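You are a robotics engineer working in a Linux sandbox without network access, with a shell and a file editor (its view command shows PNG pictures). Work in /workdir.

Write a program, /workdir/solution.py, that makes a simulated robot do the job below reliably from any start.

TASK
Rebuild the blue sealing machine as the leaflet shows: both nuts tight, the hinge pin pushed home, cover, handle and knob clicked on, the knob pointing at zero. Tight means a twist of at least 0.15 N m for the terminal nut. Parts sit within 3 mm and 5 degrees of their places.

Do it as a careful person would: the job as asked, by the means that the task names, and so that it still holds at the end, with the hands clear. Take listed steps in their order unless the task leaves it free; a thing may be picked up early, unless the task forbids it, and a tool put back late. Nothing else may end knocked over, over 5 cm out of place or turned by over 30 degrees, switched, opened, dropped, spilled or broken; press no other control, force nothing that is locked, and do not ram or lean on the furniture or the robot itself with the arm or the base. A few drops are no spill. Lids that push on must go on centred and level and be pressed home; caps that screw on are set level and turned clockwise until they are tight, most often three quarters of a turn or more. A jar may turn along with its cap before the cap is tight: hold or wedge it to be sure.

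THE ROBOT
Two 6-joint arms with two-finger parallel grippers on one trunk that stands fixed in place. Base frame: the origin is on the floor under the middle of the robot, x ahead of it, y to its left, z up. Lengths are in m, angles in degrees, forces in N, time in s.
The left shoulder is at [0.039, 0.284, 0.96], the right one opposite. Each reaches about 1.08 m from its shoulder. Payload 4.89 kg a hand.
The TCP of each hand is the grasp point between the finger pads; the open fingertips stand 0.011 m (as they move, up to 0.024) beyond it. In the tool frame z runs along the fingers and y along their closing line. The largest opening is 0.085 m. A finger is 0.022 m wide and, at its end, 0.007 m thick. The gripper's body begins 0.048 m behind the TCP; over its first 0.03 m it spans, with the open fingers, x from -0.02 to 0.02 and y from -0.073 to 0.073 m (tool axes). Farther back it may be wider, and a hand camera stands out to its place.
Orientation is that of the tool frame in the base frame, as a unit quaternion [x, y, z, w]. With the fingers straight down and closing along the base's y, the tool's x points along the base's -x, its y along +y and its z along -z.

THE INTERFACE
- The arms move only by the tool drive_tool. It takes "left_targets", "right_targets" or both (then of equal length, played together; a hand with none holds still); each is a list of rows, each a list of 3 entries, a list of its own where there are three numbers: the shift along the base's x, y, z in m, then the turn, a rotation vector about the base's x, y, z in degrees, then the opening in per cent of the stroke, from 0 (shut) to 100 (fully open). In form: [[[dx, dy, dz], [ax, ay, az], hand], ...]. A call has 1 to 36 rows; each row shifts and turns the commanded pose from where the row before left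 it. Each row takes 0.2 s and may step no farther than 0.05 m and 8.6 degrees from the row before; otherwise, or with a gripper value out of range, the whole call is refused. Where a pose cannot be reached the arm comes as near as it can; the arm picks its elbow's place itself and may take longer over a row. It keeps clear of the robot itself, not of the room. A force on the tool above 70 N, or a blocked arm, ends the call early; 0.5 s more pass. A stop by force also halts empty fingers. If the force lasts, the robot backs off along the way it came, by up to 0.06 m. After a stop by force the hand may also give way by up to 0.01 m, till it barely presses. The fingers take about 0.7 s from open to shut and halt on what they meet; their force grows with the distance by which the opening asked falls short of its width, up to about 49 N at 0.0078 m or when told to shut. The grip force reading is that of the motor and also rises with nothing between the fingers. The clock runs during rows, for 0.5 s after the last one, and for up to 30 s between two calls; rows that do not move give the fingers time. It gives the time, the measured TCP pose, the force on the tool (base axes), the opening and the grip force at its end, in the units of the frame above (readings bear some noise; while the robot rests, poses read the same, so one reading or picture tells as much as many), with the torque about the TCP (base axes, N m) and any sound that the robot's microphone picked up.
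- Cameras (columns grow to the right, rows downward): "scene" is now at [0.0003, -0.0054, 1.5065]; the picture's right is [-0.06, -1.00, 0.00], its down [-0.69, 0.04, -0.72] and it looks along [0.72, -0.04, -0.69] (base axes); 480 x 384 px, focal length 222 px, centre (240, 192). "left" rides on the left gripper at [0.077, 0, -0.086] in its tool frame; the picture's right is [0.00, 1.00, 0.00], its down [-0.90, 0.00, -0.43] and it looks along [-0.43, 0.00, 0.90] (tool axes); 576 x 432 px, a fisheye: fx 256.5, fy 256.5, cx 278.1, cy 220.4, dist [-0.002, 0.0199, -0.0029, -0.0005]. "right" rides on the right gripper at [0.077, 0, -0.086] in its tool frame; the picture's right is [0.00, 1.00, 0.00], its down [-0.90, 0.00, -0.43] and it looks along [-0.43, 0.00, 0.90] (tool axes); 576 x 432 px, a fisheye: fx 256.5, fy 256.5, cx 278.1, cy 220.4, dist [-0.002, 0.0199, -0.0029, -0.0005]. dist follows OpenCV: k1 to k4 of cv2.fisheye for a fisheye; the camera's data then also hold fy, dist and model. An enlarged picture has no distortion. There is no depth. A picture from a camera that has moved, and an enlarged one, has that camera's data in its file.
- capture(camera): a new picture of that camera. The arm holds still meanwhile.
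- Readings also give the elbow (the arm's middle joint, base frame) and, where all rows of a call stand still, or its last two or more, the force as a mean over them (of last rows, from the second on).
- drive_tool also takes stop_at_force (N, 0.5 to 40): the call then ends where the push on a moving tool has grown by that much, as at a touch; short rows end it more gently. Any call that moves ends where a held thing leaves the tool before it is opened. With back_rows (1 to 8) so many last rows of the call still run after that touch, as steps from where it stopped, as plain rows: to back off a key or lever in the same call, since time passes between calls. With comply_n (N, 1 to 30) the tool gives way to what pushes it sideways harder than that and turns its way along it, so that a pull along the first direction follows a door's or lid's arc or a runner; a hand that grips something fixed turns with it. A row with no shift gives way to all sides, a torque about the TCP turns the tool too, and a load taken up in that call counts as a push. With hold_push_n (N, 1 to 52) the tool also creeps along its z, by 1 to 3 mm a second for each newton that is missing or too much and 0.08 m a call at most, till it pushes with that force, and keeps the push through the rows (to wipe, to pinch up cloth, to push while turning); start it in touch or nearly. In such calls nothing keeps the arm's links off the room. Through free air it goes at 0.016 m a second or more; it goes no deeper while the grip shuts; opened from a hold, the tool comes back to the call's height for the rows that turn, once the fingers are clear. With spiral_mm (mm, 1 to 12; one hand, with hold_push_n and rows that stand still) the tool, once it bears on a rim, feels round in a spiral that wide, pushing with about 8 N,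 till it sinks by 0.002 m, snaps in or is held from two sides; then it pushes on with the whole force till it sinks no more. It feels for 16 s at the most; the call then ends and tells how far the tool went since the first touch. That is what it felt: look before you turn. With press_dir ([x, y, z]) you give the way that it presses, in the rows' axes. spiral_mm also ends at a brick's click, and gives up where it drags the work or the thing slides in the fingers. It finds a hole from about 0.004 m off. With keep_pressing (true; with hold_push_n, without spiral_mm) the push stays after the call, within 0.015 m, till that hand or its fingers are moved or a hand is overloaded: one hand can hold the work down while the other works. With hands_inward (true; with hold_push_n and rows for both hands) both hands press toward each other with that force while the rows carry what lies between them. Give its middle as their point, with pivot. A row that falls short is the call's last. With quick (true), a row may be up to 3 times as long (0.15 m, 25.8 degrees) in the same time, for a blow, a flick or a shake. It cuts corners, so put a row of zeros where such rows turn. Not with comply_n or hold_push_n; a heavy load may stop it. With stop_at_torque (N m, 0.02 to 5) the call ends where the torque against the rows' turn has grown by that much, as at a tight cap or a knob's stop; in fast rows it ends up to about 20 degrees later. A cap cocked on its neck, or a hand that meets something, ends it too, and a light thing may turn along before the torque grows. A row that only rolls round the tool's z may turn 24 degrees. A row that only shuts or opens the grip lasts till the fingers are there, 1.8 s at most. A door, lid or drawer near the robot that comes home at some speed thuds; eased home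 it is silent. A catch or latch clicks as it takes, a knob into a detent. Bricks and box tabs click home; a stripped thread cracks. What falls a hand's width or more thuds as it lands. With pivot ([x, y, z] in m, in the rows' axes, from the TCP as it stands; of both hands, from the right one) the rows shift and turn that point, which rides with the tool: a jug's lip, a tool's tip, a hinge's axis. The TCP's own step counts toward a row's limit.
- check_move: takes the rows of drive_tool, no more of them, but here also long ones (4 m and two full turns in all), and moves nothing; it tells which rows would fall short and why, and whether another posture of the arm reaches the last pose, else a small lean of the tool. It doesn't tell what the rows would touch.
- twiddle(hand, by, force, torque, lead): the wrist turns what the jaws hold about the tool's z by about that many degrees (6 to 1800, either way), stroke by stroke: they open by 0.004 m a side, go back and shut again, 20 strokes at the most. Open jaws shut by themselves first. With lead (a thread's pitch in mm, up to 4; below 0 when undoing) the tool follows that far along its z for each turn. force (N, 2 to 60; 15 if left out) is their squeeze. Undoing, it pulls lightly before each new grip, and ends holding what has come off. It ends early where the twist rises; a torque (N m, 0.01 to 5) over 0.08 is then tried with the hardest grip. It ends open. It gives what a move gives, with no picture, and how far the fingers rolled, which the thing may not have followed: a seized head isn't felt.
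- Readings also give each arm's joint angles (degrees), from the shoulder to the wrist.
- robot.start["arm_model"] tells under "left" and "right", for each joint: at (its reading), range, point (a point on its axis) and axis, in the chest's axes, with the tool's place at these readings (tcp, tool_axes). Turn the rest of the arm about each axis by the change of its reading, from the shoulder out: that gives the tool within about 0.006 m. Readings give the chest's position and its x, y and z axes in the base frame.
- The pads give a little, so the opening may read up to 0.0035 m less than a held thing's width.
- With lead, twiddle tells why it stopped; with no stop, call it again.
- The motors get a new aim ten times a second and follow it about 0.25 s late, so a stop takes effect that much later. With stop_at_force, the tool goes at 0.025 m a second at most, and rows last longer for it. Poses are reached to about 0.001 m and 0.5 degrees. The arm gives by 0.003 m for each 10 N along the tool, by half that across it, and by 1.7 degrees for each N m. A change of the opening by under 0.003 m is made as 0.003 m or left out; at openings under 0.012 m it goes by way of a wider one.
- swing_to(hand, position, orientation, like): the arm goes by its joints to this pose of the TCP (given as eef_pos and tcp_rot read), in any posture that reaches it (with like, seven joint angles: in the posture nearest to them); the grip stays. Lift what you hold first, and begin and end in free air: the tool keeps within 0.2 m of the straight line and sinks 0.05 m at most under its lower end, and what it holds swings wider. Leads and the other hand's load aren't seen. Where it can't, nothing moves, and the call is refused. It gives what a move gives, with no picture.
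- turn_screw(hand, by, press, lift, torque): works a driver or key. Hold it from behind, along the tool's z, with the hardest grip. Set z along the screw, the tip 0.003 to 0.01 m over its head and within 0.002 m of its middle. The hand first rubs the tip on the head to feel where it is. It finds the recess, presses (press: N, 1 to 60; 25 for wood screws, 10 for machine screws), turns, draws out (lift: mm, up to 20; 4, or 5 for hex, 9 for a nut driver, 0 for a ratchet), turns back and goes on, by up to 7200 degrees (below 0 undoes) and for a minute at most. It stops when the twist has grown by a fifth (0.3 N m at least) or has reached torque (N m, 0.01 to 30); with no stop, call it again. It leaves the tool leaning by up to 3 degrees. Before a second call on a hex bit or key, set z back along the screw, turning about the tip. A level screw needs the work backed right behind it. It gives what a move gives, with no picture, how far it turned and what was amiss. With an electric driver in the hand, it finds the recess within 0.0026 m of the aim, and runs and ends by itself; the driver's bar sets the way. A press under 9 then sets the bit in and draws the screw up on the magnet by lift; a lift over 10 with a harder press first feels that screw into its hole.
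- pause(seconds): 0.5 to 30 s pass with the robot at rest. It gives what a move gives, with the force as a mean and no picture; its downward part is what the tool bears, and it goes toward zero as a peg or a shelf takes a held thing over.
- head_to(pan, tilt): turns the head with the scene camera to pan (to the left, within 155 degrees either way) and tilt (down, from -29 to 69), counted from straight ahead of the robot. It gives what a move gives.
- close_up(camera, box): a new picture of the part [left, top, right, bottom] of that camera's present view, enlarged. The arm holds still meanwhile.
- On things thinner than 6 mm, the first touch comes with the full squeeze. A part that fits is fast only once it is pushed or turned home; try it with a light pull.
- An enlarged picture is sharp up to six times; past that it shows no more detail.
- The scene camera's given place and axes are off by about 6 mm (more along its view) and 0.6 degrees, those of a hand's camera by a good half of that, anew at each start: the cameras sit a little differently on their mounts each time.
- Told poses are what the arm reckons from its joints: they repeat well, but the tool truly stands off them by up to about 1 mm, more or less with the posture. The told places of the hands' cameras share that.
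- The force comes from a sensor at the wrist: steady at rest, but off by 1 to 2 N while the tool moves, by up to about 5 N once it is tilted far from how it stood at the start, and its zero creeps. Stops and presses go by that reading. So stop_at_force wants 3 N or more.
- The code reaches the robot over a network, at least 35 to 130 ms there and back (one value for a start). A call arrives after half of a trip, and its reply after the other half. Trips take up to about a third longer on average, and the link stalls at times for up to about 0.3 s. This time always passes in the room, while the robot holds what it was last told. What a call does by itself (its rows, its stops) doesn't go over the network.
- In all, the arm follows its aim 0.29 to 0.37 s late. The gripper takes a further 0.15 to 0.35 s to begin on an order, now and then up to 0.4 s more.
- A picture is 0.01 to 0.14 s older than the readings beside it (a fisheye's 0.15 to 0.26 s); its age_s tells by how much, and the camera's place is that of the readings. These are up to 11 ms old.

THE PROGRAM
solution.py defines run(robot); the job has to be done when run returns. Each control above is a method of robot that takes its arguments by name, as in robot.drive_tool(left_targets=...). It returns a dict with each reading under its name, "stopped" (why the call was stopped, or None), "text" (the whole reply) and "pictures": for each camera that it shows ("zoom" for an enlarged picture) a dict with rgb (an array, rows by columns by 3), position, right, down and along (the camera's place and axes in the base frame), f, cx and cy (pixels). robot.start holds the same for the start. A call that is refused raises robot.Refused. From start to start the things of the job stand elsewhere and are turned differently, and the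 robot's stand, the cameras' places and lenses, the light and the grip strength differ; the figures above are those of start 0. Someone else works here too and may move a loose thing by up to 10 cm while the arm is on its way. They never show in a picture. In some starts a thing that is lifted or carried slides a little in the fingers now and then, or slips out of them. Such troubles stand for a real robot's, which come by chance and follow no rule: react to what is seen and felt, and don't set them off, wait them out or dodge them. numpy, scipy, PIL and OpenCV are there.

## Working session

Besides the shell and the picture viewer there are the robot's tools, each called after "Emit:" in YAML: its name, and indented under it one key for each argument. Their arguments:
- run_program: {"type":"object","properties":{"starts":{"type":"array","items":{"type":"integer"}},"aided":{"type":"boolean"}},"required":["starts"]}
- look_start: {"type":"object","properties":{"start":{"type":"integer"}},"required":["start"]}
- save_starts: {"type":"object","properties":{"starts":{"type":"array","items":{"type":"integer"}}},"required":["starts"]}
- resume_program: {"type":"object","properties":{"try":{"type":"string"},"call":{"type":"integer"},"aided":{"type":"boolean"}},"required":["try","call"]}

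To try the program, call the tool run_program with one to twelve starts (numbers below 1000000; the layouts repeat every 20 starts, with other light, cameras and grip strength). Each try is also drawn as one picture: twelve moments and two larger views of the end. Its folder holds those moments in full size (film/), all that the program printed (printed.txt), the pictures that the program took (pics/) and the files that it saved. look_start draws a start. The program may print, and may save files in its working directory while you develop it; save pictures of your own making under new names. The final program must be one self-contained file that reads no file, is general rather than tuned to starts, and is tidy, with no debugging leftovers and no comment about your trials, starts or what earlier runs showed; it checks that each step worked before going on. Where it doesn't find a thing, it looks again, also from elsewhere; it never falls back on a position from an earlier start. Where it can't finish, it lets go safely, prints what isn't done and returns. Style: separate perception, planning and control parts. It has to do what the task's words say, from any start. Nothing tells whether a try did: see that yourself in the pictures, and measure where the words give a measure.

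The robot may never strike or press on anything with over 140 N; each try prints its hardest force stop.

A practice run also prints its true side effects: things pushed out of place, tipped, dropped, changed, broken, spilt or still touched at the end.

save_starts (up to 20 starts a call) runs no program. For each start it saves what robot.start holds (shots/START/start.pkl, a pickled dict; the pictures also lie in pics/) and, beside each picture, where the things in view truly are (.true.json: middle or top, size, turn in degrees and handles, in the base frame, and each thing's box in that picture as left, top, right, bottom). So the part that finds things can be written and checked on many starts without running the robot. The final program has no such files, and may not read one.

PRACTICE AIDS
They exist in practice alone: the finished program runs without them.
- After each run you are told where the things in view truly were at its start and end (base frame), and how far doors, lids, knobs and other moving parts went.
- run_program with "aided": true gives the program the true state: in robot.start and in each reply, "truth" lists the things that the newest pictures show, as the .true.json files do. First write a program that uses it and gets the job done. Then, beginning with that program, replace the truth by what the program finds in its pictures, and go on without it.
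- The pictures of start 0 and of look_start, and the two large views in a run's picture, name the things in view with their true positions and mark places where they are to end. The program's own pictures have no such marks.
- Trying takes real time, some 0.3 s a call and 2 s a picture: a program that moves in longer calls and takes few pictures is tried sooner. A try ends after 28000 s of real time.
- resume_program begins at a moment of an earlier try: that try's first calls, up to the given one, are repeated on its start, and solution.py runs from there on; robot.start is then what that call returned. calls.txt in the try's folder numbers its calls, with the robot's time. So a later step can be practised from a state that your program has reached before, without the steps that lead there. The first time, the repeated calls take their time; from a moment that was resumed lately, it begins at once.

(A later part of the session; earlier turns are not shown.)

```bash
cd /workdir; cat src/g_plan.py
```

```text
# ======================================================================
# Planning: what the arms reach, how a part is held, and the ways between
# ======================================================================

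PARKED = {"left": shift(0.34, 0.38, 1.10) @ FINGERS_DOWN, "right": shift(0.34, -0.38, 1.10) @ FINGERS_DOWN}
LEANS = (0, -10, 10, -20, 20, -30, 30, -40, 40)
SPARE_GAP = 16 * MM
LIFT = 40 * MM
HOVER = 10 * MM


def other(hand):
    return HANDS[1 - HANDS.index(hand)]


class Kinematics:
    """Closed-form postures of one arm, with the elbow up and the wrist as at the start."""

    def __init__(self, start, hand):
        model = start["arm_model"][hand]
        points, axes = np.array(model["point"]) + start["chest position"], np.array(model["axis"])
        to_tcp = np.array(model["tcp"]) + start["chest position"] - points[5]
        self.base, self.side = points[0], -axes[0][2]
        self.upper, self.fore = (np.linalg.norm(np.cross(points[b] - points[a], axes[1])) for a, b in ((1, 3), (3, 4)))
        self.offset = (points[5] - self.base) @ axes[1]
        self.neck, self.hand = abs(to_tcp @ axes[5]), abs(to_tcp @ axes[6])
        self.limits = np.delete(np.array(model["range"]), 2, axis=0)

    def solve(self, tools):
        """The joint angles for tool poses (nan beyond reach), and points along the wrist and the forearm."""
        along = tools[:, :3, 2]
        wrist = tools[:, :3, 3] - self.hand * along - self.base
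        radius = np.maximum(np.hypot(wrist[:, 0], wrist[:, 1]), 0.2)
        pan = np.arctan2(wrist[:, 1], wrist[:, 0]) - np.arcsin(self.offset / radius)
        ahead = np.c_[np.cos(pan), np.sin(pan), 0 * pan]
        across = np.cross(Z, ahead)
        neck = unit(np.cross(along, across))
        end = wrist - self.neck * neck
        out, up = (end * ahead).sum(1), end[:, 2]
        cosine = (out ** 2 + up ** 2 - self.upper ** 2 - self.fore ** 2) / (2 * self.upper * self.fore)
        elbow = np.arccos(np.where(np.abs(cosine) < 1, cosine, np.nan))
        lift = np.arctan2(out, up) - np.arctan2(self.fore * np.sin(elbow), self.upper + self.fore * cosine)
        pitch = lift + elbow + np.pi / 2 - np.arctan2((neck * ahead).sum(1), neck[:, 2])
        swing = np.arccos(-self.side * (along * across).sum(1))
        roll = self.side * np.arctan2(-(tools[:, :3, 1] * neck).sum(1), -(tools[:, :3, 0] * neck).sum(1))
        middle = self.upper * (np.sin(lift)[:, None] * ahead + np.cos(lift)[:, None] * Z)
        bend = end - self.offset * across
        links = np.stack([wrist, end, bend, 0.75 * bend + 0.25 * middle, (bend + middle) / 2], 1) + self.base
        return np.degrees(np.c_[-self.side * pan, lift, elbow, pitch, swing, roll]), np.nan_to_num(links)

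    def strain(self, angles):
        """How poor postures are: stretched or near a joint's end. It is infinite for those not to be taken."""
        room = np.minimum(angles - self.limits[:, 0], self.limits[:, 1] - angles).min(1)
        elbow = angles[:, 2]
        cost = (np.maximum(50 - elbow, 0) / 16) ** 2 + (np.maximum(25 - room, 0) / 15) ** 2
        return np.where((room > 5) & (elbow > 15) & (elbow < 150), cost, np.inf)


def clearance(centres, radii, solids):
    """For each set of spheres, the least gap to the solids, counted up to 5 cm."""
    gaps = np.full(centres.shape[:2], 0.05)
    for solid in solids:
        near = np.linalg.norm(centres - solid.at[:3, 3], axis=-1) < np.linalg.norm(solid.half) + radii + 0.05
        if near.any():
            gaps[near] = np.minimum(gaps[near], solid.distance(centres[near]) - np.broadcast_to(radii, near.shape)[near])
    return gaps.min(1)


def spheres_at(tools, spheres):
    return spheres[:, :3] @ tools[:, :3, :3].transpose(0, 2, 1) + tools[:, None, :3, 3]


def frame_points(solids):
    """Spheres of no size along the edges of the box round the solids."""
    corners = corners_of(solids)
    low, high = corners.min(0), corners.max(0)
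    points = grid(*(np.linspace(a, b, int((b - a) / (15 * MM)) + 2) for a, b in zip(low, high)))
    return np.c_[points, np.zeros(len(points))]


@dataclass
class Hold:
    """A hand on a part, with poses in the part's frame.

    anchor stands upright between the pads. tool is the tool's pose once the part lies against
    both pads, and pick its pose while they close, which may be tilted to gain reach.
    """
    hand: str
    width: float
    anchor: np.ndarray
    tool: np.ndarray
    pick: np.ndarray
    cost: float

    @classmethod
    def of(cls, hand, grip, yaw, place, lean, tilt=0):
        corner, dip = 5.3, np.abs(np.sin(np.radians((lean, tilt)))) * (5.7, grip.width / 2 + 10)
        anchor = spot(*place, grip.floor + corner + dip.sum()) @ turn(Z, yaw)
        fingers = FINGERS_DOWN @ turn(Y, lean) @ shift(z=corner * MM - fingertip(grip.width * MM))
        cost = grip.cost + (lean / 20) ** 2 + abs(tilt) / 3 + np.linalg.norm(np.subtract(place, grip.spots[0])) / 30
        return cls(hand, grip.width * MM, anchor, anchor @ fingers, anchor @ turn(X, tilt) @ fingers, cost)

    def turned(self, yaw):
        by = turn(Z, yaw)
        return replace(self, anchor=by @ self.anchor, tool=by @ self.tool, pick=by @ self.pick)

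    @property
    def open_gap(self):
        return min(self.width + SPARE_GAP, FULL_GAP)


@dataclass
class Transfer:
    """A part taken with a hold from its pose, and brought to a pose on the table or, with none, to its seat."""
    hold: Hold
    source: np.ndarray
    alike: np.ndarray
    stage: np.ndarray = None


class Planner:
    """Chooses holds and ways that the arms can take without meeting anything."""

    def __init__(self, start, world):
        self.world = world
        self.arms = {hand: Kinematics(start, hand) for hand in HANDS}

    def surroundings(self, hand):
        """The solids that no task brings the hand near to."""
        idle = box((-120, 120), (-120, 120), (-330, 20), "black").placed(PARKED[other(hand)])
        return [idle] + ([] if self.world.leaflet is None else placed(LEAFLET + WALL, self.world.leaflet))

    def costs(self, hand, tools, gap, but=None, care=1.0):
        """How poor each tool pose is; infinite where it is beyond reach or the hand would meet something."""
        world, arm = self.world, self.arms[hand]
        angles, links = arm.solve(tools)
        costs = arm.strain(angles)
        good = np.flatnonzero(np.isfinite(costs))
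        spheres = hand_spheres(gap)
        centres, radii, afar = spheres_at(tools[good], spheres), spheres[:, 3], self.surroundings(hand)
        free = ((clearance(centres, radii, world.machine(but)) > 0)
                & (clearance(centres, radii, world.lying(but)) > 4 * MM * care)
                & (clearance(centres, radii, afar) > 12 * MM * care)
                & (clearance(links[good], 0.06, afar) > 20 * MM * care)
                & ((centres[..., 2] - radii).min(1) > world.table))
        costs[good] = np.where(free, costs[good] + self.risk(centres, radii), np.inf)
        return costs

    def risk(self, centres, radii):
        """The cost of coming near things that are not modelled: clutter, and whatever stands in line with the leaflet."""
        face = self.world.leaflet @ LEAFLET[0].at
        behind = np.maximum(((centres - face[:3, 3]) @ face[:3, 1] + radii).max(1), 0)
        low = centres[..., 2] - radii < self.world.table + 55 * MM
        near = np.zeros(low.shape, bool)
        if len(self.world.clutter):
            near[low] = cKDTree(self.world.clutter[:, :2]).query(centres[low][:, :2])[0] < (low * radii)[low] + 6 * MM
        return behind / (60 * MM) + 2.0 * near.any(1)

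    @staticmethod
    def holds(grips, hand, tilts=(0,)):
        return [Hold.of(hand, grip, yaw, place, lean, tilt) for grip in grips for yaw in grip.yaws
                for place in grip.spots for lean in LEANS if abs(lean) <= grip.lean for tilt in tilts]

    def rate(self, part, holds, stations, care, picking=False):
        """For each hold of one hand: its least cost for the part to pass these poses, and the turn that gives it."""
        costs = np.zeros((len(holds), len(part.alike)))
        for width in {hold.width for hold in holds}:
            rows = [row for row, hold in enumerate(holds) if hold.width == width]
            tools = np.array([alike @ (holds[row].pick if picking else holds[row].tool)
                              for row in rows for alike in part.alike])
            worst = np.zeros(len(tools))
            for at, spare in stations:
                live = np.isfinite(worst)
                gap = min(width + spare, FULL_GAP)
                worst[live] = np.maximum(worst[live], self.costs(holds[0].hand, at @ tools[live], gap, part.name, care))
            costs[rows] = worst.reshape(len(rows), -1)
        costs += [0 if alike[2, 2] > 0.999 else 0.05 * apart(pose(), alike)[1] for alike in part.alike]
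        return costs.min(1), costs.argmin(1)

    def on_table(self, part, holds, at, care, picking=True):
        stations = [(moved(at, rise * Z), SPARE_GAP) for rise in (0, LIFT / 2, LIFT)]
        return self.rate(part, holds, stations, care, picking)

    def at_seat(self, part, holds, care):
        stations = [(self.poised(part, 0), SPARE_GAP / 2), (moved(self.world.seat(part), LIFT * Z), SPARE_GAP)]
        stations += [(self.poised(part, back), 0) for back in (part.depth * MM / 2, part.depth * MM + HOVER)]
        return self.rate(part, holds, stations, care)

    def way(self, part):
        return self.world.seat(part)[:3, :3] @ part.way

    def poised(self, part, back):
        """The part's pose on its way in, so far before the way's end."""
        return moved(self.world.seat(part) @ part.poise, -back * self.way(part))

    def transfer(self, part, shunned=()):
        """The best next move for a loose part: to its seat, or to a place on the table from which that can be done."""
        source = self.world.loose[part.name]
        for care, tilts in ((1.0, (0,)), (0.7, (0,) if part.round else (0, -7, 7)), (0.25, (0, -7, 7, -13, 13))):
            options, ratings = [], {}
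            for hand in HANDS:
                holds = self.holds(part.grips, hand, tilts)
                own = np.array([hold.cost + 3 * sum(hold.hand == bad.hand and np.allclose(hold.anchor, bad.anchor)
                                                    for bad in shunned) for hold in holds])
                (taking, first), (fitting, last) = self.on_table(part, holds, source, care), self.at_seat(part, holds, care)
                ratings[hand] = holds, own + taking, first, own + fitting
                best = np.argmin(own + taking + fitting)
                options.append(((own + taking + fitting)[best],
                                Transfer(holds[best], source @ part.alike[first[best]], part.alike[last[best]])))
            in_reach = any(np.isfinite(rating[1]).any() for rating in ratings.values())
            if in_reach and min(cost for cost, _ in options) > 9 and not part.rest:
                options += self.stagings(part, source, ratings, care)
            cost, plan = min(options, key=lambda option: option[0])
            if np.isfinite(cost):
                return plan
        return None

    def stagings(self, part, source, ratings, care):
        """Moves of a part to free places on the table, each with the cost of both legs."""
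        options = []
        yaws = [0] if len(part.alike) > 2 else range(0, 360 // len(part.alike), 30)
        for stage in [pose(place) @ turn(Z, yaw) for place in self.free_places(part) for yaw in yaws]:
            if clearance(spheres_at(stage[None], frame_points(part.solids)), 0.0, self.others(part))[0] < 15 * MM:
                continue
            there = {hand: self.on_table(part, ratings[hand][0], stage, care, picking=False) for hand in HANDS}
            onward = min((there[hand][0] + ratings[hand][3]).min() for hand in HANDS)
            for hand, (holds, taking, first, _) in ratings.items():
                best = np.argmin(taking + there[hand][0])
                plan = Transfer(holds[best], source @ part.alike[first[best]], part.alike[there[hand][1][best]], stage)
                options.append((4 + taking[best] + there[hand][0][best] + onward, plan))
        return options

    def others(self, part):
        return self.world.standing() + self.world.lying(but=part.name)

    def free_places(self, part, count=4):
        """Bare places that are on the table for certain, as they lie between things that were found on it."""
        world = self.world
        rim = cv2.convexHull(np.array(world.trodden)[:, :2].astype(np.float32))
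        points = cells_round(world.body[:3, 3], 0.45, 15 * MM).reshape(-1, 3)
        points = points[[cv2.pointPolygonTest(rim, (float(x), float(y)), False) > 0 for x, y, _ in points]]
        room = clearance(points[:, None] + 8 * MM * Z, 0.0, self.others(part))
        if len(world.clutter):
            room = np.minimum(room, cKDTree(world.clutter[:, :2]).query(points[:, :2])[0])
        stretch = np.max([np.linalg.norm(points - arm.base, axis=1) for arm in self.arms.values()], axis=0)
        places = []
        for point in points[np.argsort(stretch - 8 * room)]:
            if len(places) < count and all(np.linalg.norm(point - place) > 50 * MM for place in places):
                places.append(point)
        return places

    def stroke(self, part):
        """The hold for turning a round part on its seat, and the widest clockwise turn that it can make; or None."""
        seat, step, options = self.world.seat(part), ALL_ROUND[1], []
        for hold in (hold for hand in HANDS for hold in self.holds([replace(part.grips[0], yaws=(0,))], hand)):
            tools = np.array([seat @ turn(Z, -yaw) @ hold.tool for yaw in ALL_ROUND])
            costs = np.maximum(self.costs(hold.hand, tools, hold.width + SPARE_GAP / 2, part.name),
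                               self.costs(hold.hand, moved(tools, LIFT * Z), hold.open_gap, part.name))
            rolls = self.arms[hold.hand].solve(tools)[0][:, 5]
            for first, count in itertools.product(range(len(tools)), range(3, 9)):
                run = (first + np.arange(count + 1)) % len(tools)
                if np.abs(np.diff(rolls[run])).max() < 90:
                    options.append((hold.cost + costs[run].max() + 16 / count, first, count, hold))
        cost, first, count, hold = min(options, key=lambda option: option[0], default=(np.inf, 0, 0, None))
        return (hold.turned(-first * step), count * step) if cost < np.inf else None

    def hold_on_seat(self, part, grip):
        """The best hold of a given kind on a part that is in the machine, or None."""
        seat, options = self.world.seat(part), []
        for hand in HANDS:
            holds = self.holds([grip], hand)
            tools = np.array([seat @ hold.tool for hold in holds])
            costs = np.max([self.costs(hand, moved(tools, rise * Z), holds[0].open_gap, part.name)
                            for rise in (0, LIFT)], axis=0)
            options += [(cost + hold.cost, hold) for cost, hold in zip(costs, holds) if cost < np.inf]
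        return min(options, key=lambda option: option[0], default=(0, None))[1]

    def overlook(self, point, heights, asides=(0,)):
        """A hand, and poses side by side from which its camera looks down on a point; or None."""
        choices = grid(heights, range(0, 360, 30), (0, -15, 15, 30))
        tools = np.array([pose(point + height * Z) @ turn(Z, yaw) @ FINGERS_DOWN @ turn(Y, lean) @ shift(x=-0.05)
                          for height, yaw, lean in choices])
        costs = np.max([[self.costs(hand, tools @ shift(y=aside), FULL_GAP, care=2.0) for hand in HANDS]
                        for aside in asides], axis=0) + (choices[:, 2] / 20) ** 2
        hand, best = np.unravel_index(costs.argmin(), costs.shape)
        return (HANDS[hand], *(tools[best] @ shift(y=aside) for aside in asides)) if np.isfinite(costs.min()) else None

    def raised(self, hand, at, height):
        """A pose lifted to a height, and drawn toward the shoulder as far as the arm needs."""
        arm, top = self.arms[hand], moved(at, max(height - at[2, 3], 0) * Z)
        tools = np.array([moved(top, back * unit((arm.base - at[:3, 3]) * (X + Y))) for back in np.arange(0, 0.12, 0.01)])
        return tools[np.argmax(arm.solve(tools)[0][:, 2] > 14)]

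    def lift_off(self, hand, start, gap, load, but):
        """Poses that take a load off the table, slanting away from the table's edges as far as there is room."""
        world, arm = self.world, self.arms[hand]
        back = world.leaflet[:3, 1]
        inward = back * np.clip((world.body - start)[:3, 3] @ back / 3, -LIFT, LIFT)
        spheres = np.concatenate([hand_spheres(gap), frame_points(load)])
        solids = self.surroundings(hand) + world.machine(but) + world.lying(but)
        for share in (1, 0.7, 0.4):
            tools = np.array([moved(start, rise * LIFT * Z + share * drift * inward)
                              for rise, drift in ((0, 0), (0.25, 0), (0.5, 0.5), (0.75, 0.8), (1, 1))])
            gaps = clearance(spheres_at(tools, spheres), spheres[:, 3], solids)
            if gaps[2:].min() > 8 * MM and np.isfinite(arm.strain(arm.solve(tools)[0])).all():
                return list(tools[1:])
        return straight(start, self.raised(hand, start, start[2, 3] + LIFT))

    def route(self, hand, start, goal, gap, load=(), but=None):
        """Poses from start to goal: up, across and down again, as low as there is room. load is what the tool holds."""
        world, arm, bare = self.world, self.arms[hand], hand_spheres(gap)
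        spheres = np.concatenate([bare] + ([frame_points(load)] if load else []))
        solids = self.surroundings(hand) + ([] if world.body is None else world.machine(but) + world.lying(but))
        floor = 0.0 if world.body is None else world.table
        for margin, height, inward, extra in itertools.product(
                (15 * MM, 5 * MM), np.arange(0.05, 0.4, 0.025), (0, 0.1, 0.2), (0, -360, 360)):
            first, last = (self.raised(hand, at, floor + height) for at in (start, goal))
            across = swung(first, last, inward, extra)
            if across is None:
                continue
            tools = np.array([start] + straight(start, first) + across + straight(last, goal))
            angles, links = arm.solve(tools)
            room = np.minimum(angles - arm.limits[:, 0], arm.limits[:, 1] - angles)[1:]
            if not (room.min() > 1 and angles[1:, 2].min() > 6 and np.abs(np.diff(angles[1:], axis=0)).max() < 40):
                continue
            centres = spheres_at(np.array([first] + across), spheres)
            if (min(clearance(centres, spheres[:, 3], solids).min(), clearance(links, 0.06, solids).min()) < margin
                    or (centres[..., 2] - spheres[:, 3]).min() < floor + 2 * margin):
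                continue
            gaps = clearance(spheres_at(tools, bare), bare[:, 3], solids)
            if gaps.min() > min(gaps[0], gaps[-1], 5 * MM) - MM:
                return straight(start, first, 30 * MM) + [first] + across[2::3] + [last] + straight(last, goal, 30 * MM)
        return None


def straight(start, goal, stride=12 * MM):
    """The poses along a straight move, without its start."""
    distance, angle = apart(start, goal)
    count = int(max(distance / stride, angle / 8)) + 1
    return [between(start, goal, (k + 1) / count) for k in range(count)]


def swung(start, goal, inward, extra):
    """Fine poses from start to goal, bowed toward the robot by inward, with extra degrees of turn; None if too long."""
    tilts, yaws = [], []
    for at in (start, goal):
        axis = np.cross(-Z, at[:3, 2])
        tilts.append(unit(axis) * np.arctan2(np.linalg.norm(axis), -at[2, 2]))
        yaws.append(heading(nudge(np.r_[0, 0, 0, -tilts[-1]]) @ at @ FINGERS_DOWN))
    spin, line = wrap(yaws[1] - yaws[0]) + extra, goal[:3, 3] - start[:3, 3]
    if abs(spin) > 360:
        return None
    bow = -inward * unit((start[:3, 3] + line / 2) * (X + Y))
    turning = abs(spin) + np.degrees(np.linalg.norm(tilts[1] - tilts[0]))
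    count = 3 * (int(max((np.linalg.norm(line) + 4 * inward) / (40 * MM), turning / 8)) + 1)
    return [nudge(np.r_[start[:3, 3] + share * line + 4 * share * (1 - share) * bow, tilts[0] + share * (tilts[1] - tilts[0])])
            @ turn(Z, yaws[0] + share * spin) @ FINGERS_DOWN for share in np.arange(1, count + 1) / count]
```

```bash
cd /workdir; cat src/i_task.py
```

```text
# ======================================================================
# The job: finding things
# ======================================================================

class Scout:
    """Finds the machine, the leaflet and the loose parts."""

    def __init__(self, arms, gauge):
        self.arms, self.gauge = arms, gauge
        self.rig, self.planner, self.eyes, self.world = arms.rig, arms.planner, gauge.eyes, gauge.world

    def survey(self):
        self.arms.park(*HANDS)
        for hand in HANDS:
            self.calibrate(hand)
        self.find_machine()
        self.from_head(sorted(PARTS.values(), key=lambda part: -np.ptp(corners_of(part.solids))))

    def calibrate(self, hand):
        for gaps, yaw in (((FULL_GAP, 55 * MM), 0), ((70 * MM, 40 * MM), 60), ((FULL_GAP, 62 * MM), -60)):
            self.arms.move(hand, PARKED[hand] @ turn(Z, yaw))
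            shots = []
            for gap in gaps:
                self.rig.set_gap(hand, gap)
                self.rig.rest()
                shots.append(self.eyes.finger_sight(hand))
            if self.eyes.calibrate(hand, shots):
                return
        raise Setback(f"the {hand} camera does not make out its fingers")

    def find_machine(self):
        """Find the body with the head, then look at it with a hand, and set the head's camera right by that."""
        world, (pan, tilt) = self.world, self.rig.reading["head pan, tilt"]
        for height, aside in itertools.product(TABLE_HEIGHTS, (0, 25, -25)):
            if aside or self.rig.reading["head pan, tilt"] != [pan, tilt]:
                self.rig.call("head_to", pan=pan + aside, tilt=tilt)
            wide = self.eyes.wide("scene")
            ahead = wide.eye + wide.camera[:3, 2] * (height - wide.eye[2]) / wide.camera[2, 2]
            guess = Chart([wide], ahead, 0.5, 7 * MM).seek(BODY, 360, least=0.6)
            if guess is None:
                continue
            close = self.eyes.close("scene", apply(guess, grid((-0.19, 0.19), (-0.2, 0.2), [0.03])))
            fit = fit_body([close], guess)
            if fit.support > 0.65:
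                break
        else:
            raise Setback("the machine's body is not in sight")
        world.body = level(fit.at)
        world.leaflet = find_leaflet([wide, close], world.body)
        seen = world.body
        self.inspect_body()
        self.eyes.correct("scene", close, seen, level(world.body))
        world.leaflet = level(world.body) @ inverse(seen) @ world.leaflet
        world.trodden += list(apply(world.body, corners_of(BODY[:1])))

    def inspect_body(self):
        world = self.world
        for heights in ((0.15, 0.18), (0.21, 0.25)):
            outlook = self.planner.overlook(apply(world.body, DECK * MM * Z), heights)
            if outlook is not None:
                self.arms.travel(*outlook, FULL_GAP)
                views = self.gauge.views(outlook[0])
                fit = fit_body(views, level(world.body), world.assembly(), yaws=(0,))
                if fit.support > 0.6:
                    world.body = fit.at
                    return
        raise Setback("the hands' cameras do not make out the machine's body")

    def refind_machine(self):
        """Find the body anew after it has been moved."""
        world = self.world
        self.arms.park(*HANDS)
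        close = self.eyes.close("scene", apply(world.body, grid((-0.27, 0.27), (-0.2, 0.2), [0.03])))
        solids = world.assembly()
        guess = Chart([close], world.body[:3, 3], 0.3, 5 * MM).seek(solids, 360, least=0.6)
        if guess is not None:
            world.body = level(fit_body([close], guess, solids).at)
        self.inspect_body()

    def chart(self, views, centre, radius):
        return Chart([view.behind(view.blinds + self.world.standing()) for view in views],
                     np.r_[centre[:2], self.world.table], radius)

    def from_head(self, parts):
        """Seek parts all round the machine with the head's camera. Tells whether all were found."""
        world = self.world
        self.arms.park(*HANDS)
        chart = self.chart(self.eyes.tiles(world.body[:3, 3], 0.55), world.body[:3, 3], 0.6)
        found = [world.find(part, chart) for part in parts]
        world.clutter = chart.clutter(world.lying())
        return all(found)

    def seek(self, part, views=(), near=None):
        """Find a part that is not where it was: in the pictures at hand, from the head, then from place to place."""
        world = self.world
        world.loose.pop(part.name, None)
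        if (views and world.find(part, self.chart(views, near, 0.17))) or self.from_head([part]):
            return
        ring = [apply(world.body @ turn(Z, yaw), 0.27 * X) for yaw in range(0, 360, 40)]
        for point in ([] if near is None else [near]) + ring:
            outlook = self.planner.overlook(np.r_[point[:2], world.table], (0.16, 0.2, 0.25))
            if outlook is not None:
                self.arms.travel(*outlook, FULL_GAP)
                if world.find(part, self.chart(self.gauge.views(outlook[0]), point, 0.22)):
                    return
        raise Setback("it is nowhere in sight")


# ======================================================================
# The job: putting the parts in
# ======================================================================

TABLE_HEIGHTS = (0.73, 0.80, 0.66)
ATTEMPTS = 7
SNUG, TIGHT = 0.06, 0.19
OFFSETS = [(0, 0), (0, 0)] + [(radius, angle) for radius in (0.7, 1.4) for angle in (0, 180, 90, 270)]


class Fitter:
    """Puts one part into the machine, and makes it fast."""

    def __init__(self, scout, part):
        self.scout, self.part = scout, part
        self.arms, self.gauge, self.rig = scout.arms, scout.gauge, scout.rig
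        self.planner, self.world = scout.planner, scout.world
        self.plan = self.hold = self.held = None
        self.shunned = []

    def install(self):
        for attempts_left in reversed(range(ATTEMPTS)):
            try:
                while self.part.name not in self.world.fitted:
                    self.approach()
                    self.take()
                    if self.plan.stage is None:
                        self.insert()
                    else:
                        self.put_down(self.plan.stage @ self.plan.alike)
                return self.secure()
            except Setback as setback:
                print(f"{self.part.name}: {setback}")
                self.recover()
                if not attempts_left:
                    raise

    def recover(self):
        """Come clear with empty hands, and put back a part that is still held."""
        if self.hold is None:
            return
        if self.held is not None and self.rig.holds(self.hold):
            self.shunned.append(self.hold)
            self.put_down(self.plan.source)
        else:
            if self.held is not None:
                self.world.loose.pop(self.part.name, None)
            self.rig.set_gap(self.hold.hand, self.hold.open_gap)
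            self.arms.lift(self.hold.hand)
        self.hold = self.held = None

    # ---- taking

    def approach(self):
        """Bring a hand over the loose part, until what it sees agrees with where it is about to grip."""
        part, world = self.part, self.world
        if part.name not in world.loose:
            self.scout.seek(part)
        for _ in range(5):
            plan = self.planner.transfer(part, self.shunned)
            if plan is None:
                del world.loose[part.name]
                raise Setback("no hand can take it where it lies")
            hand = plan.hold.hand
            self.arms.travel(hand, moved(plan.source @ plan.hold.pick, LIFT * Z), plan.hold.open_gap)
            for looks in range(4):
                before, views = world.loose[part.name], self.gauge.views(hand)
                if not self.gauge.loose(views, part):
                    self.scout.seek(part, views, before[:3, 3])
                    break
                distance, angle = apart(before, world.loose[part.name])
                plan.source = world.loose[part.name] @ inverse(before) @ plan.source
                if distance > 10 * MM or angle > 10:
                    break
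                if looks and distance < 1.5 * MM and angle < 4:
                    self.plan, self.hold = plan, plan.hold
                    return
                self.rig.line(hand, moved(plan.source @ plan.hold.pick, 0.65 * LIFT * Z))
        raise Setback("it is not made out from close by")

    def take(self):
        hold, source = self.hold, self.plan.source
        self.arms.reach_down(hold.hand, source @ hold.pick)
        self.arms.shut_on(hold)
        self.held = inverse(hold.tool)
        self.arms.take_up(hold.hand, placed(self.part.solids, self.held), self.part.name)

    def carry(self, at):
        """Take the held part to a pose."""
        self.arms.travel(self.hold.hand, at @ inverse(self.held), None, placed(self.part.solids, self.held), self.part.name)
        if not self.rig.holds(self.hold):
            raise Setback("it has left the fingers")

    def put_down(self, at):
        hand = self.hold.hand
        self.carry(moved(at, LIFT * Z))
        self.measure_held(self.gauge.views(hand))
        self.arms.set_down(hand, at @ inverse(self.held))
        self.world.loose[self.part.name] = level(self.rig.tool(hand) @ self.held)
        self.release()

    def release(self):
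        self.held = None
        self.arms.let_go(self.hold)

    # ---- inserting

    def measure_held(self, views):
        tool = self.rig.tool(self.hold.hand)
        at = self.gauge.held(views, self.part, self.hold, tool @ self.held)
        if at is not None:
            self.held = inverse(tool) @ at
        return at is not None

    def held_pose(self):
        return self.rig.tool(self.hold.hand) @ self.held

    def goal(self, back, aside=(0, 0, 0)):
        """The tool's pose for the held part to be so far before its way's end."""
        return moved(self.planner.poised(self.part, back), aside) @ self.plan.alike @ inverse(self.held)

    def remaining(self):
        """How far the held part still has to go along its way."""
        end, probes = self.planner.poised(self.part, 0) @ self.plan.alike, np.array(self.part.probes) * MM
        return (apply(end, probes) - apply(self.held_pose(), probes)).mean(0) @ self.planner.way(self.part)

    def sight(self):
        """Measure the held part and what takes it in the same pictures."""
        part, world = self.part, self.world
        views = self.gauge.views(self.hold.hand, apply(self.held_pose(), np.array(part.probes) * MM))
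        if not self.rig.holds(self.hold):
            raise Setback("it has left the fingers")
        if not self.measure_held(views):
            raise Setback("it is not made out between the fingers")
        load = placed(part.solids, self.held_pose())
        if not self.gauge.machine(views, load):
            raise Setback("the machine is not made out under the hand")
        if part.carrier:
            carrier = self.gauge.fitted(views, PARTS[part.carrier], world.body @ world.fitted[part.carrier], load,
                                        (1, 2, 1), (0.3, 0.3, 1))
            if carrier is not None:
                world.fitted[part.carrier] = inverse(world.body) @ carrier

    def insert(self):
        part, hand, depth = self.part, self.hold.hand, self.part.depth * MM
        self.carry(self.planner.poised(part, depth + HOVER) @ self.plan.alike)
        for radius, angle in OFFSETS:
            for _ in range(3):
                self.sight()
                distance, twist = apart(self.rig.tool(hand), self.goal(depth + HOVER))
                if distance < 4 * MM and twist < 4:
                    break
                self.rig.line(hand, self.goal(depth + HOVER))
            way = self.planner.way(part)
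            aside = turn(way, angle)[:3, :3] @ unit(np.cross(way, self.world.body[:3, 0] + 0.5 * Z * (1 - abs(way[2]))))
            self.rig.align(hand, self.goal(depth + 3 * MM, radius * MM * aside), way,
                           apply(self.held, np.array(part.probes) * MM))
            self.rig.tare(hand)
            if self.push_in(way):
                return self.leave()
            self.rig.ease(hand)
            self.rig.line(hand, moved(self.rig.tool(hand), -(depth + HOVER - self.remaining()) * way))
        raise Setback("it does not go in")

    def push_in(self, way):
        """Feel the part into its seat. Tells whether it got there."""
        part, hand, rig = self.part, self.hold.hand, self.rig
        upright = rig.tool(hand)
        rig.press(hand, way, 5, self.remaining() + 3 * MM)
        if self.remaining() > (part.depth - 2) * MM and not rig.snapped:
            return False
        if part.clicks:
            rig.press(hand, way, 26, self.remaining() + 3 * MM)
            rig.rock(hand, upright, self.held_pose()[:3, 3], 0.7, 5 if part.round else 0.5)
        elif self.remaining() > part.slack * MM:
            rig.press(hand, way, 9, self.remaining() + 3 * MM)
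        return rig.snapped or self.remaining() < part.slack * MM

    def leave(self):
        part, world = self.part, self.world
        if self.rig.snapped:
            world.clicked.add(part.name)
        world.fitted[part.name] = inverse(world.body) @ world.seat(part)
        del world.loose[part.name]
        self.release()

    # ---- making fast

    def secure(self):
        part = self.part
        if part.clicks and part.name not in self.world.clicked:
            self.press_home()
        self.inspect()

    def stand_over(self, hold):
        """Bring a hand over the fitted part, and measure the machine from there."""
        self.hold = hold
        if hold is None:
            raise Setback("no hand can get at it in the machine")
        self.arms.travel(hold.hand, moved(self.world.seat(self.part) @ hold.tool, LIFT * Z), hold.open_gap)
        return self.look_at_seat()

    def look_at_seat(self):
        views = self.gauge.views(self.hold.hand, apply(self.world.seat(self.part), np.array(self.part.probes) * MM))
        if not self.gauge.machine(views):
            self.scout.refind_machine()
            raise Setback("the machine was not made out under the hand")
        return views

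    def inspect(self, views=None):
        """Check that the part sits in its place, and tell how it is off. If not, it counts as loose again."""
        part, world = self.part, self.world
        views = views or self.look_at_seat()
        at = self.gauge.fitted(views, part, world.seat(part))
        error = None if at is None else inverse(world.seat(part)) @ at
        if part.name in world.clicked or (at is not None and self.sits(error)):
            return error
        del world.fitted[part.name]
        if at is not None:
            world.loose[part.name] = at
        raise Setback("it does not sit in its place")

    def sits(self, error):
        probes = np.array(self.part.probes) * MM
        off = apply(error, probes) - probes
        return np.linalg.norm(off[:, :2], axis=1).max() < 3 * MM and off[:, 2].max() < 3 * MM

    def press_home(self):
        """Press with the shut fingertips until it clicks."""
        part, rig = self.part, self.rig
        top = corners_of(part.solids)[:, 2].max() / MM
        hold = self.planner.hold_on_seat(part, Grip(0, top + 1, ALL_ROUND[::3]))
        self.stand_over(hold)
        rig.set_gap(hold.hand, 0)
        rig.line(hold.hand, moved(self.world.seat(part) @ hold.tool, 10 * MM * Z))
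        rig.tare(hold.hand)
        upright = rig.tool(hold.hand)
        for force in (40, 55):
            rig.press(hold.hand, -Z, force, 15 * MM)
            rig.rock(hold.hand, upright, apply(self.world.seat(part), top * MM * Z), 2, 6 if part.round else 2)
        rig.ease(hold.hand)
        self.arms.lift(hold.hand)
        rig.set_gap(hold.hand, 40 * MM)
        if not rig.snapped:
            self.inspect()
            raise Setback("it does not click")
        self.world.clicked.add(part.name)

    def swing(self, first, last, stride=8):
        """The tool's poses as it turns clockwise about the seat's axis from one angle to another."""
        seat, count = self.world.seat(self.part), int(abs(last - first) / stride) + 1
        return [seat @ turn(Z, -angle) @ self.hold.tool for angle in np.linspace(first, last, count + 1)]


class KnobFitter(Fitter):
    def secure(self):
        if self.part.name not in self.world.clicked:
            self.press_home()
        for _ in range(4):
            views = self.look_at_seat()
            error = self.inspect(views)
            seat = self.world.seat(self.part)
            knob = self.gauge.by_mark(views[-1], seat if error is None else seat @ error)
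            off = wrap(heading(knob) - heading(seat))
            if abs(off) < 2.5:
                return
            self.turn_by(off)
        raise Setback("it does not point at zero")

    def turn_by(self, angle):
        hold, sweep = self.planner.stroke(self.part) or (None, 0)
        self.stand_over(hold)
        first, angle = 0 if angle > 0 else sweep, np.clip(angle, -sweep, sweep)
        path = self.swing(first, first + angle, 4)
        self.rig.line(hold.hand, moved(path[0], LIFT * Z))
        self.arms.reach_down(hold.hand, path[0])
        self.rig.tare(hold.hand)
        self.arms.shut_on(hold)
        self.rig.follow(hold.hand, path)
        self.arms.let_go(hold)


class NutFitter(Fitter):
    def secure(self):
        """Run the nut down with a light grip, which slips before it can do harm, then tighten it by the torque."""
        rig = self.rig
        hold, self.sweep = self.planner.stroke(self.part) or (None, 0)
        self.stand_over(hold)
        self.offsets = np.zeros((2, 3))
        rig.line(hold.hand, moved(self.arc(0, 0)[0], 20 * MM * Z))
        self.arms.reach_down(hold.hand, self.arc(0, 0)[0])
        for _ in range(int((FREE_TURNS + 4) * 360 / self.sweep)):
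            if self.run_down() > SNUG and self.tighten() > TIGHT:
                self.arms.lift(hold.hand)
                self.inspect()
                return
        raise Setback("it does not get tight")

    def arc(self, first, last, stride=8, lead=0.0):
        """A swing that allows for where the stud's axis is felt to be at both ends of the sweep."""
        path = self.swing(first, last, stride)
        return [moved(tool, (1 - share) * self.offsets[0] + share * (self.offsets[1] - lead * Z))
                for tool, share in zip(path, np.linspace(first, last, len(path)) / self.sweep)]

    def loads(self):
        hand = self.hold.hand
        return np.r_[self.rig.force(hand), self.rig.twist(hand, self.world.seat(self.part)[:3, 3])]

    def unhand(self):
        """Open the fingers. Tells the force and the twist that they bore."""
        before = self.loads()
        self.rig.set_gap(self.hold.hand, self.hold.width + SPARE_GAP / 2)
        return before - self.loads()

    def run_down(self):
        """One stroke and back. Tells the twist at its end."""
        rig, hand, idle = self.rig, self.hold.hand, self.loads()
        rig.set_gap(hand, self.hold.width - 3.5 * MM)
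        first = self.loads() - idle
        rig.play(hand, self.arc(0, self.sweep, lead=(PITCH * self.sweep / 360 + 0.3) * MM)[1:])
        last = self.unhand()
        self.offsets += 0.3 * GIVE * np.array([first[:3], last[:3]]) * (X + Y)
        self.swing_back()
        return last[3]

    def swing_back(self):
        hand = self.hold.hand
        reached = wrap(heading(self.arc(0, 0)[0]) - heading(self.rig.tool(hand)))
        self.rig.follow(hand, self.arc(reached, 0, 16)[1:], quick=True)

    def tighten(self):
        """Turn by small steps with the full grip, until the twist is well over what is needed. Tells that twist."""
        rig, hand, idle = self.rig, self.hold.hand, self.loads()
        self.arms.shut_on(self.hold)
        for angle in range(5, self.sweep + 1, 5):
            rig.follow(hand, self.arc(angle - 5, angle)[1:])
            if (self.loads() - idle)[3] > TIGHT + 0.05:
                break
        twist = self.unhand()[3]
        self.swing_back()
        return twist


class ArmFitter(Fitter):
    def push_in(self, way):
        """Slide the raised arm's end between the cheeks, then lay the arm down."""
        part, hand, rig = self.part, self.hold.hand, self.rig
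        rig.press(hand, way, 5, self.remaining())
        if self.remaining() > part.slack * MM:
            return False
        seated = self.world.seat(part) @ inverse(self.held)
        if not rig.touch(hand, moved(seated, 2 * MM * Z), 4):
            rig.line(hand, moved(seated, 1.5 * MM * Z))
            rig.press(hand, -Z, 2.5, 4 * MM)
        return True

    def sits(self, error):
        off = np.abs(apply(error, np.array(self.part.probes[0]) * MM) / MM - self.part.probes[0])
        return off[0] < 1.5 and off[2] < 3.5


class PinFitter(Fitter):
    def push_in(self, way):
        """Push the pin in leg by leg, and look after each whether the body stood firm."""
        hand, rig = self.hold.hand, self.rig
        for _ in range(8):
            before = self.remaining()
            leg = 12 * MM if before > 14 * MM else before + 1.5 * MM
            rig.press(hand, way, 24, leg)
            self.gauge.machine(self.gauge.views(hand), placed(self.part.solids, self.held_pose()))
            if self.remaining() < MM or before - self.remaining() < leg / 3:
                break
        return self.remaining() < 20 * MM

    def secure(self):
        for _ in range(3):
            proud = self.proud()
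            if proud < 1.5 * MM:
                return
            self.pinch(proud)
        raise Setback("it is not home")

    def proud(self):
        """How far the pin's head is seen to stand off the cheek."""
        views, seat = self.look_at_seat(), self.world.seat(self.part)
        at = self.gauge.fitted(views, self.part, seat @ spot(0, -10, 0), play=(0, 12, 0), twist=(0, 0, 0))
        if at is None:
            raise Setback("it is not seen in the hinge")
        return -(inverse(seat) @ at)[1, 3]

    def pinch(self, proud):
        """Squeeze the head against the far cheek. The hand tilts, so that its far pad stays above the pin's tip."""
        rig, width = self.rig, 18.3 + 2 * CHEEK + proud / MM
        grip = Grip(width, -10.5, (0,), ((0, 2 * CHEEK - 13.7 - width / 2),))
        hold = self.planner.hold_on_seat(self.part, grip)
        raise Setback("no pinch yet")


FITTERS = {"knob": KnobFitter, "first nut": NutFitter, "second nut": NutFitter, "arm": ArmFitter, "pin": PinFitter}


def run(robot):
    rig, world = Rig(robot), World()
    arms = Arms(rig, Planner(robot.start, world))
    scout, to_do = Scout(arms, Gauge(Eyes(rig), world)), list(PARTS)
    try:
        scout.survey()
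        while to_do:
            FITTERS.get(to_do[0], Fitter)(scout, PARTS[to_do[0]]).install()
            to_do.pop(0)
    except Setback as setback:
        print(f"Gave up, because {setback}. Not done: {', '.join(to_do)}.")
    try:
        arms.park(*HANDS)
    except Setback as setback:
        print(f"The hands are not parked, because {setback}.")
```

```bash
cd /workdir; cat dev/t31.py | head -60; echo -----; cat dev/t33.py; echo -----; cat dev/log.py; echo ----; cat dev/e60.py; ls runs | tail -30
```

```text
exec(open('/workdir/dev/common.py').read())
def mkview(d):
    v=View.__new__(View); v.__dict__.update(d); v.rgb=cv2.imdecode(d['rgb'],1); v.blinds=[Solid(**s) for s in d['blinds']]; return v
def loaddrop(f):
    d=pickle.load(open(f,'rb')); d['tiles']=[mkview(v) for v in d['tiles']]; d['views']=[mkview(v) for v in d['views']]; d['world']=World(**d['world']); return d
def flat(d,r=.42,cell=.001):
    c=cells_round(d['world'].body[:3,3]+.005*Z,r,cell)[::-1,::-1]; im=np.zeros(c.shape,np.uint8)
    for v in d['tiles']:
        p=v.project(c); m=v.shows(p); im[m]=sample(v.rgb,p)[m]
    return im
-----
exec(open('/workdir/dev/t31.py').read())
from multiprocessing import Pool
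def one(f):
    d=loaddrop(f); t=d['truth']
    if not d['views']: return
    W=d['world']; part=PARTS[d['name']]; C=np.array(t['centre']); t0=time.time(); v=d['views']
    g=W.guesses(part,v[:1],C+[.01,-.01,0],.12+part.size); ray=unit(C-v[0].eye); t1=time.time()-t0
    off=[1000*np.linalg.norm(np.cross(at[:3,3]+.008*Z-C,ray)) for at,m in g]
    s=f.split('start')[1][:-4].replace('/drop_',' ')+' %d | '%t['tilt']+' '.join('%.2f@%.0f'%(m,o) for (at,m),o in zip(g[:3],off)); im=None
    if g and min(off)<25:
        G=Gauge(None,W); G.log=[]; at=G.tumbled(v[1::2],part,g[int(np.argmax(np.array(off)<25))][0],v[0].eye)
        mid=corners_of(part.solids).mean(0); tl=lambda a:np.degrees(np.arccos(np.clip(a[2,2],-1,1)))
        L=sorted(G.log,key=lambda l:-l[0]+CLEARLY*(l[1]>0)); b=L[0]; o=[l for l in L if l[2][2,:3]@b[2][2,:3]<.7][:1]
        s+=' | '+'  '.join('sup %.2f rise %d tilt %.0f err %.0f'%(l[0],l[1],tl(l[2]),1000*np.linalg.norm(apply(l[2],mid)-C)) for l in [b]+o)
    print(s,'%.0f+%.0fs'%(t1,time.time()-t0-t1),flush=True)
cv2.setNumThreads(1)
Pool(2).map(one,[f for f in sorted(glob.glob('/workdir/runs/037_*/drop_*.pkl'),key=lambda f:f.split('_')[-1]) if any(a in f for a in sys.argv[1:] or [''])],1)
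-----


# ---- development logging
import inspect as _i, pickle as _p, time as _t, os as _os, json as _j
np.set_printoptions(suppress=True,precision=1,linewidth=220)
_U=np.r_[[1000]*3,[57.3]*3]; _S=dict(n=0,calls=0,rig=None,truth=[],fitter=None,t0=_t.time(),quiet=0)
_f=open('log.txt','w')
def _log(*a): print('%4d %4.0f'%(_S['calls'],_S['rig'].reading['time']),*a,file=_f,flush=True)
_v=lambda v,p=1:' '.join('%.*f'%(p,x) for x in v)
_call=Rig.call
def _c(self,control,**k):
    _S['rig']=self; r=_call(self,control,**k); _S['calls']+=1
    if r.get('truth'): _S['truth']=r['truth']
    if r.get('stopped') or r.get('heard'): _log('   !',control,'stopped:',r.get('stopped'),'heard:',r.get('heard'))
    return r
Rig.call=_c
_locate=locate
def locate(sights,guess,belief,*a,**k):
    fit=_locate(sights,guess,belief,*a,**k); who=_i.stack()[1].function
    if who in('<genexpr>','seek'): return fit
    _S['n']+=1; name='f%03d_%s'%(_S['n'],who)
    _log('  ',name,'d',_v(step_of(inverse(guess)@fit.at)*_U),'sup %.2f n %d'%(fit.support,fit.count))
    ims=[]
    for view,solids in sights:
        im=view.rgb.copy()
        try: e,px,n=seen_outline(view,solids,fit.at,6)
        except Exception: continue
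        for p,w in zip(px,e.weights):
            if np.abs(p).max()<5000: cv2.circle(im,tuple(np.round(p*16).astype(int)),12,(255,0,0) if w>=.5 else (255,255,0),-1,cv2.LINE_AA,4)
        ims.append(np.pad(im,((0,max(576-im.shape[0],0)),(0,0),(0,0)))[:576])
    cv2.imwrite(name+'.jpg',np.hstack(ims)[...,::-1])
    sl=[(dict(v.__dict__,rgb=cv2.imencode('.png',v.rgb)[1],_tones={},blinds=[s.__dict__ for s in v.blinds]),[s.__dict__ for s in so]) for v,so in sights]
    _p.dump((sl,guess,belief,a,k,fit.__dict__),open(name+'.pkl','wb'))
    return fit
def _wrap(cls,name,before=None,after=None):
    f=getattr(cls,name)
    def g(self,*a,**k):
        if before: before(self,*a,**k)
        r=f(self,*a,**k)
        if after: after(self,r,*a,**k)
        return r
    setattr(cls,name,g)
_play=Rig.play
def _pl(self,hand,path,**k):
    r=_play(self,hand,path,**k); who=_i.stack()[2].function; F=_S['fitter']
    if who in ('press','tighten') or _i.stack()[3].function=='~' or _i.stack()[1].function=='ease':
        e=''
        if F and F.held is not None and F.plan.stage is None:
            e=_v(step_of(inverse(F.planner.poised(F.part,0))@F.held_pose()@inverse(F.plan.alike))*_U)
        _log('     ',e,'F',_v(self.force(hand),0),'M',_v(self.reading[hand+'_torque'],2),'gap %.1f'%(self.gap(hand)*1000))
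    return r
Rig.play=_pl
def _state(F):
    _S['fitter']=F; _log('=====',F.part.name,'real %.0f cpu %.0f'%(_t.time()-_S['t0'],_t.process_time()))
    e=F.scout.eyes
    _p.dump(dict(calls=_S['calls'],world=F.world.__dict__,cor=e.corrections,mounts=e.mounts,lenses={k:dict(v.__dict__,_tones={}) for k,v in e.lenses.items()},op=F.rig.openings,start={k:v for k,v in _S['start'].items() if k!='pictures'}),open('state_%s.pkl'%F.part.name.replace(' ','_'),'wb'))
_wrap(Fitter,'install',_state)
def _plan(P,r,part,*a):
    if r: H=r.hold; _log(' plan',H.hand,'lean %.0f yaw %.0f at'%(np.degrees(np.arcsin(H.tool[:3,2]@H.anchor[:3,0])),heading(H.anchor)),_v(H.anchor[:3,3]*1000,0),'cost %.1f'%H.cost,'src',_v(r.source[:3,3],3),'%.0f'%heading(r.source),'STAGE' if r.stage is not None else '')
_wrap(Planner,'transfer',None,_plan)
_wrap(World,'find',None,lambda W,r,part,c:_log(' find',part.name,(_v(W.loose[part.name][:3,3],3)+' %.0f'%heading(W.loose[part.name])) if r else 'NONE'))
_wrap(Arms,'shut_on',None,lambda A,r,H:_i.stack()[2].function=='stroke' or _log('  shut gap %.1f force %.0f'%(A.rig.gap(H.hand)*1000,A.rig.reading[H.hand+'_grasp_force'])))
_wrap(Rig,'align',None,lambda R,r,h,g,way,pr,**k:_log('  aligned',_v((apply(R.tool(h),pr)-apply(g,pr)).ravel()*1000,2)))
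def _un(F): _S['gf']=F.rig.reading[F.hold.hand+'_grasp_force']
_wrap(NutFitter,'unhand',_un,lambda F,r:_log('   ',_i.stack()[2].function,F.sweep,'grip %.0f twist %.2f F'%(_S['gf'],r[3]),_v(r[:3],0),'off',_v(F.offsets[:,:2].ravel()*1000)))
def _tr(*words):
    for t in _S['truth']:
        if any(w in t['name'] for w in (words or [_S['fitter'].part.name.split()[-1] if _S['fitter'] else 'body'])): _log('  TRUE',t['name'],_v(t['centre'],3),'yaw',t['yaw'],'tilt',t.get('tilt'),'z',t.get('foot_top_z'))
_wrap(Setback,'__init__',lambda s,*a:(_log('SETBACK',*a),_tr()))
_wrap(Rig,'set_gap',None,lambda R,r,h,g:_i.stack()[2].function=='secure' and _log('   gap asked %.1f is %.1f grip %.0f F'%(g*1000,R.gap(h)*1000,R.reading[h+'_grasp_force']),_v(R.force(h),0)))
def _rec(F,r):
    F.gauge.views(F._h) if getattr(F,'_h',None) else None; _tr()
_wrap(Fitter,'recover',lambda F:setattr(F,'_h',F.hold and F.hold.hand),_rec)
_wrap(Fitter,'install',None,lambda F,r:_tr())
_wrap(Rig,'rock',None,lambda R,r,h,*a:_log('  rocked F',_v(R.force(h),0)))
_run=run
def run(robot):
    _S['start']=robot.start
    if not _os.path.exists('/workdir/resume.txt'): _run(robot)
    else:
        _w=open('/workdir/resume.txt').read().split(); st=_p.load(open(_w[0],'rb')); _S['calls']=st['calls']; _S['start']=st['start']
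        rig=Rig(robot); rig.openings=st['op']; _S['rig']=rig; _w[1:] or rig.rest(); world=World(**st['world']); eyes=Eyes.__new__(Eyes)
        eyes.rig,eyes.corrections,eyes.mounts,eyes.lenses=rig,st['cor'],st['mounts'],{}
        for k,d in st['lenses'].items(): eyes.lenses[k]=View.__new__(View); eyes.lenses[k].__dict__.update(d)
        arms=Arms(rig,Planner(st['start'],world)); scout=Scout(arms,Gauge(eyes,world))
        if _w[1:]: return exec(open(_w[1]).read(),dict(globals(),**locals()))
        try:
            for n in PARTS:
                if n not in world.fitted: FITTERS.get(n,Fitter)(scout,PARTS[n]).install()
        except Setback as s: print('gave up',s)
        arms.park(*HANDS)
    _log('END real %.0f cpu %.0f'%(_t.time()-_S['t0'],_t.process_time()))
----


import pickle as _p
def run(robot):
    rig, world = Rig(robot), World()
    arms = Arms(rig, Planner(robot.start, world)); eyes=Eyes(rig); gauge=Gauge(eyes, world); planner=arms.planner
    scout = Scout(arms, gauge); scout.survey()
    rng=np.random.default_rng(int(robot.start['left_eef_pos'][0]*1e4+robot.start['right_eef_pos'][2]*1e4))
    N={'knob':'knob','bar':'insulating bar','strip':'heating strip','first nut':'terminal nut','second nut':'terminal nut','cover':'strip cover','arm':'pressing arm','pin':'hinge pin','handle':'arm handle'}
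    pk=lambda v:dict(v.__dict__,rgb=cv2.imencode('.png',v.rgb)[1],_tones={},blinds=[s.__dict__ for s in v.blinds])
    for name,part in PARTS.items():
      try:
        F=Fitter(scout,part); F.approach(); F.take(); hand=F.hold.hand; load=placed(part.solids,F.held)
        mode=rng.random()
        goal=(planner.poised(part,part.depth*MM+HOVER) if F.plan.stage is None else moved(F.plan.stage,LIFT*Z))@F.plan.alike@inverse(F.held)
        path=planner.route(hand,rig.tool(hand),goal,rig.gap(hand),load,name)
        if mode<.45:
            k=min(len(path)-1,int(rng.integers(1,6))); rig.follow(hand,path[:k]); t=rig.tool(hand)
            ax=X if not part.round else unit(np.r_[rng.normal(size=2),0])
            g=moved(t@turn(ax,rng.choice([-1,1])*rng.uniform(45,62)),.02*Z)
            if np.isfinite(planner.costs(hand,g[None],FULL_GAP,name)[0]) and not part.rest: rig.line(hand,g)
            rig.set_gap(hand,FULL_GAP); near=rig.tool(hand)[:3,3]; rig.line(hand,moved(t,.03*Z))
        else:
            k=int(rng.integers(0,max(len(path)-2,1))); rows=[];last=rig.tool(hand); near=path[min(k+1,len(path)-1)][:3,3]
            for i,at in enumerate(path[:k+3]):
                rows.append([(at[:3,3]-last[:3,3]).tolist(),Rotation.from_matrix(at[:3,:3]@last[:3,:3].T).as_rotvec(degrees=True).tolist(),0 if i<k else 100]); last=at
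            for f in range(0,len(rows),36): rig.call('drive_tool',**{hand+'_targets':rows[f:f+36]})
            rig.set_gap(hand,FULL_GAP); arms.lift(hand)
        del world.loose[name]
        arms.park(*HANDS); seen=[]
        c0=rig.call
        def c(*a,**k):
            r=c0(*a,**k); seen.extend(r.get('truth') or []); return r
        rig.call=c; tiles=eyes.tiles(world.body[:3,3],.55); rig.call=c0
        ts=[t for t in seen if N[name] in t['name'] and all(np.linalg.norm(np.array(t['centre'])[:2]-world.loose[o][:2,3])>.012 for o in world.loose if 'nut' in o and 'nut' in name)]
        t=min(ts,key=lambda t:np.linalg.norm(np.array(t['centre'])[:2]-near[:2]),default=None)
        print(name,'mode %.2f k %d/%d'%(mode,k,len(path)),t and (t['centre'],t['yaw'],t.get('tilt'),t['foot_top_z'],'away %.0f'%(1000*np.linalg.norm(np.array(t['centre'])[:2]-near[:2]))))
        views=[]
        if t and t['centre'][2]>.7:
            P=np.array(t['centre'])+rng.normal(0,.004,3); o=planner.overlook(P,(.10,.14,.19),(-.055,.055))
            for tool in o[1:] if o else []:
                arms.travel(o[0],tool,FULL_GAP); views+=gauge.views(o[0],[P],np.abs(corners_of(part.solids)[:,:2]).max()*.8+20*MM)
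        _p.dump(dict(name=name,truth=t,near=near,world=world.__dict__,tiles=[pk(v) for v in tiles],views=[pk(v) for v in views]),open('drop_%s.pkl'%name.replace(' ','_'),'wb'))
        if views: world.loose[name]=pose(np.r_[t['centre'][:2],t['foot_top_z'][0]+(.008 if name=='pin' else 0)])@turn(Z,t['yaw'])
      except Setback as s:
        print(name,'setback',s)
        for h in HANDS: rig.set_gap(h,FULL_GAP)
        arms.park(*HANDS)
024_start0
025_start0
026_start0
027_start0
028_start0
029_start11
029_start4
029_start5
030_start5
031_start5
032_start5
033_start5
034_start5
035_start5
036_start1
036_start12
036_start13
036_start2
036_start3
036_start6
036_start7
036_start8
037_start10
037_start15
037_start16
037_start17
037_start18
037_start19
037_start5
037_start9
```

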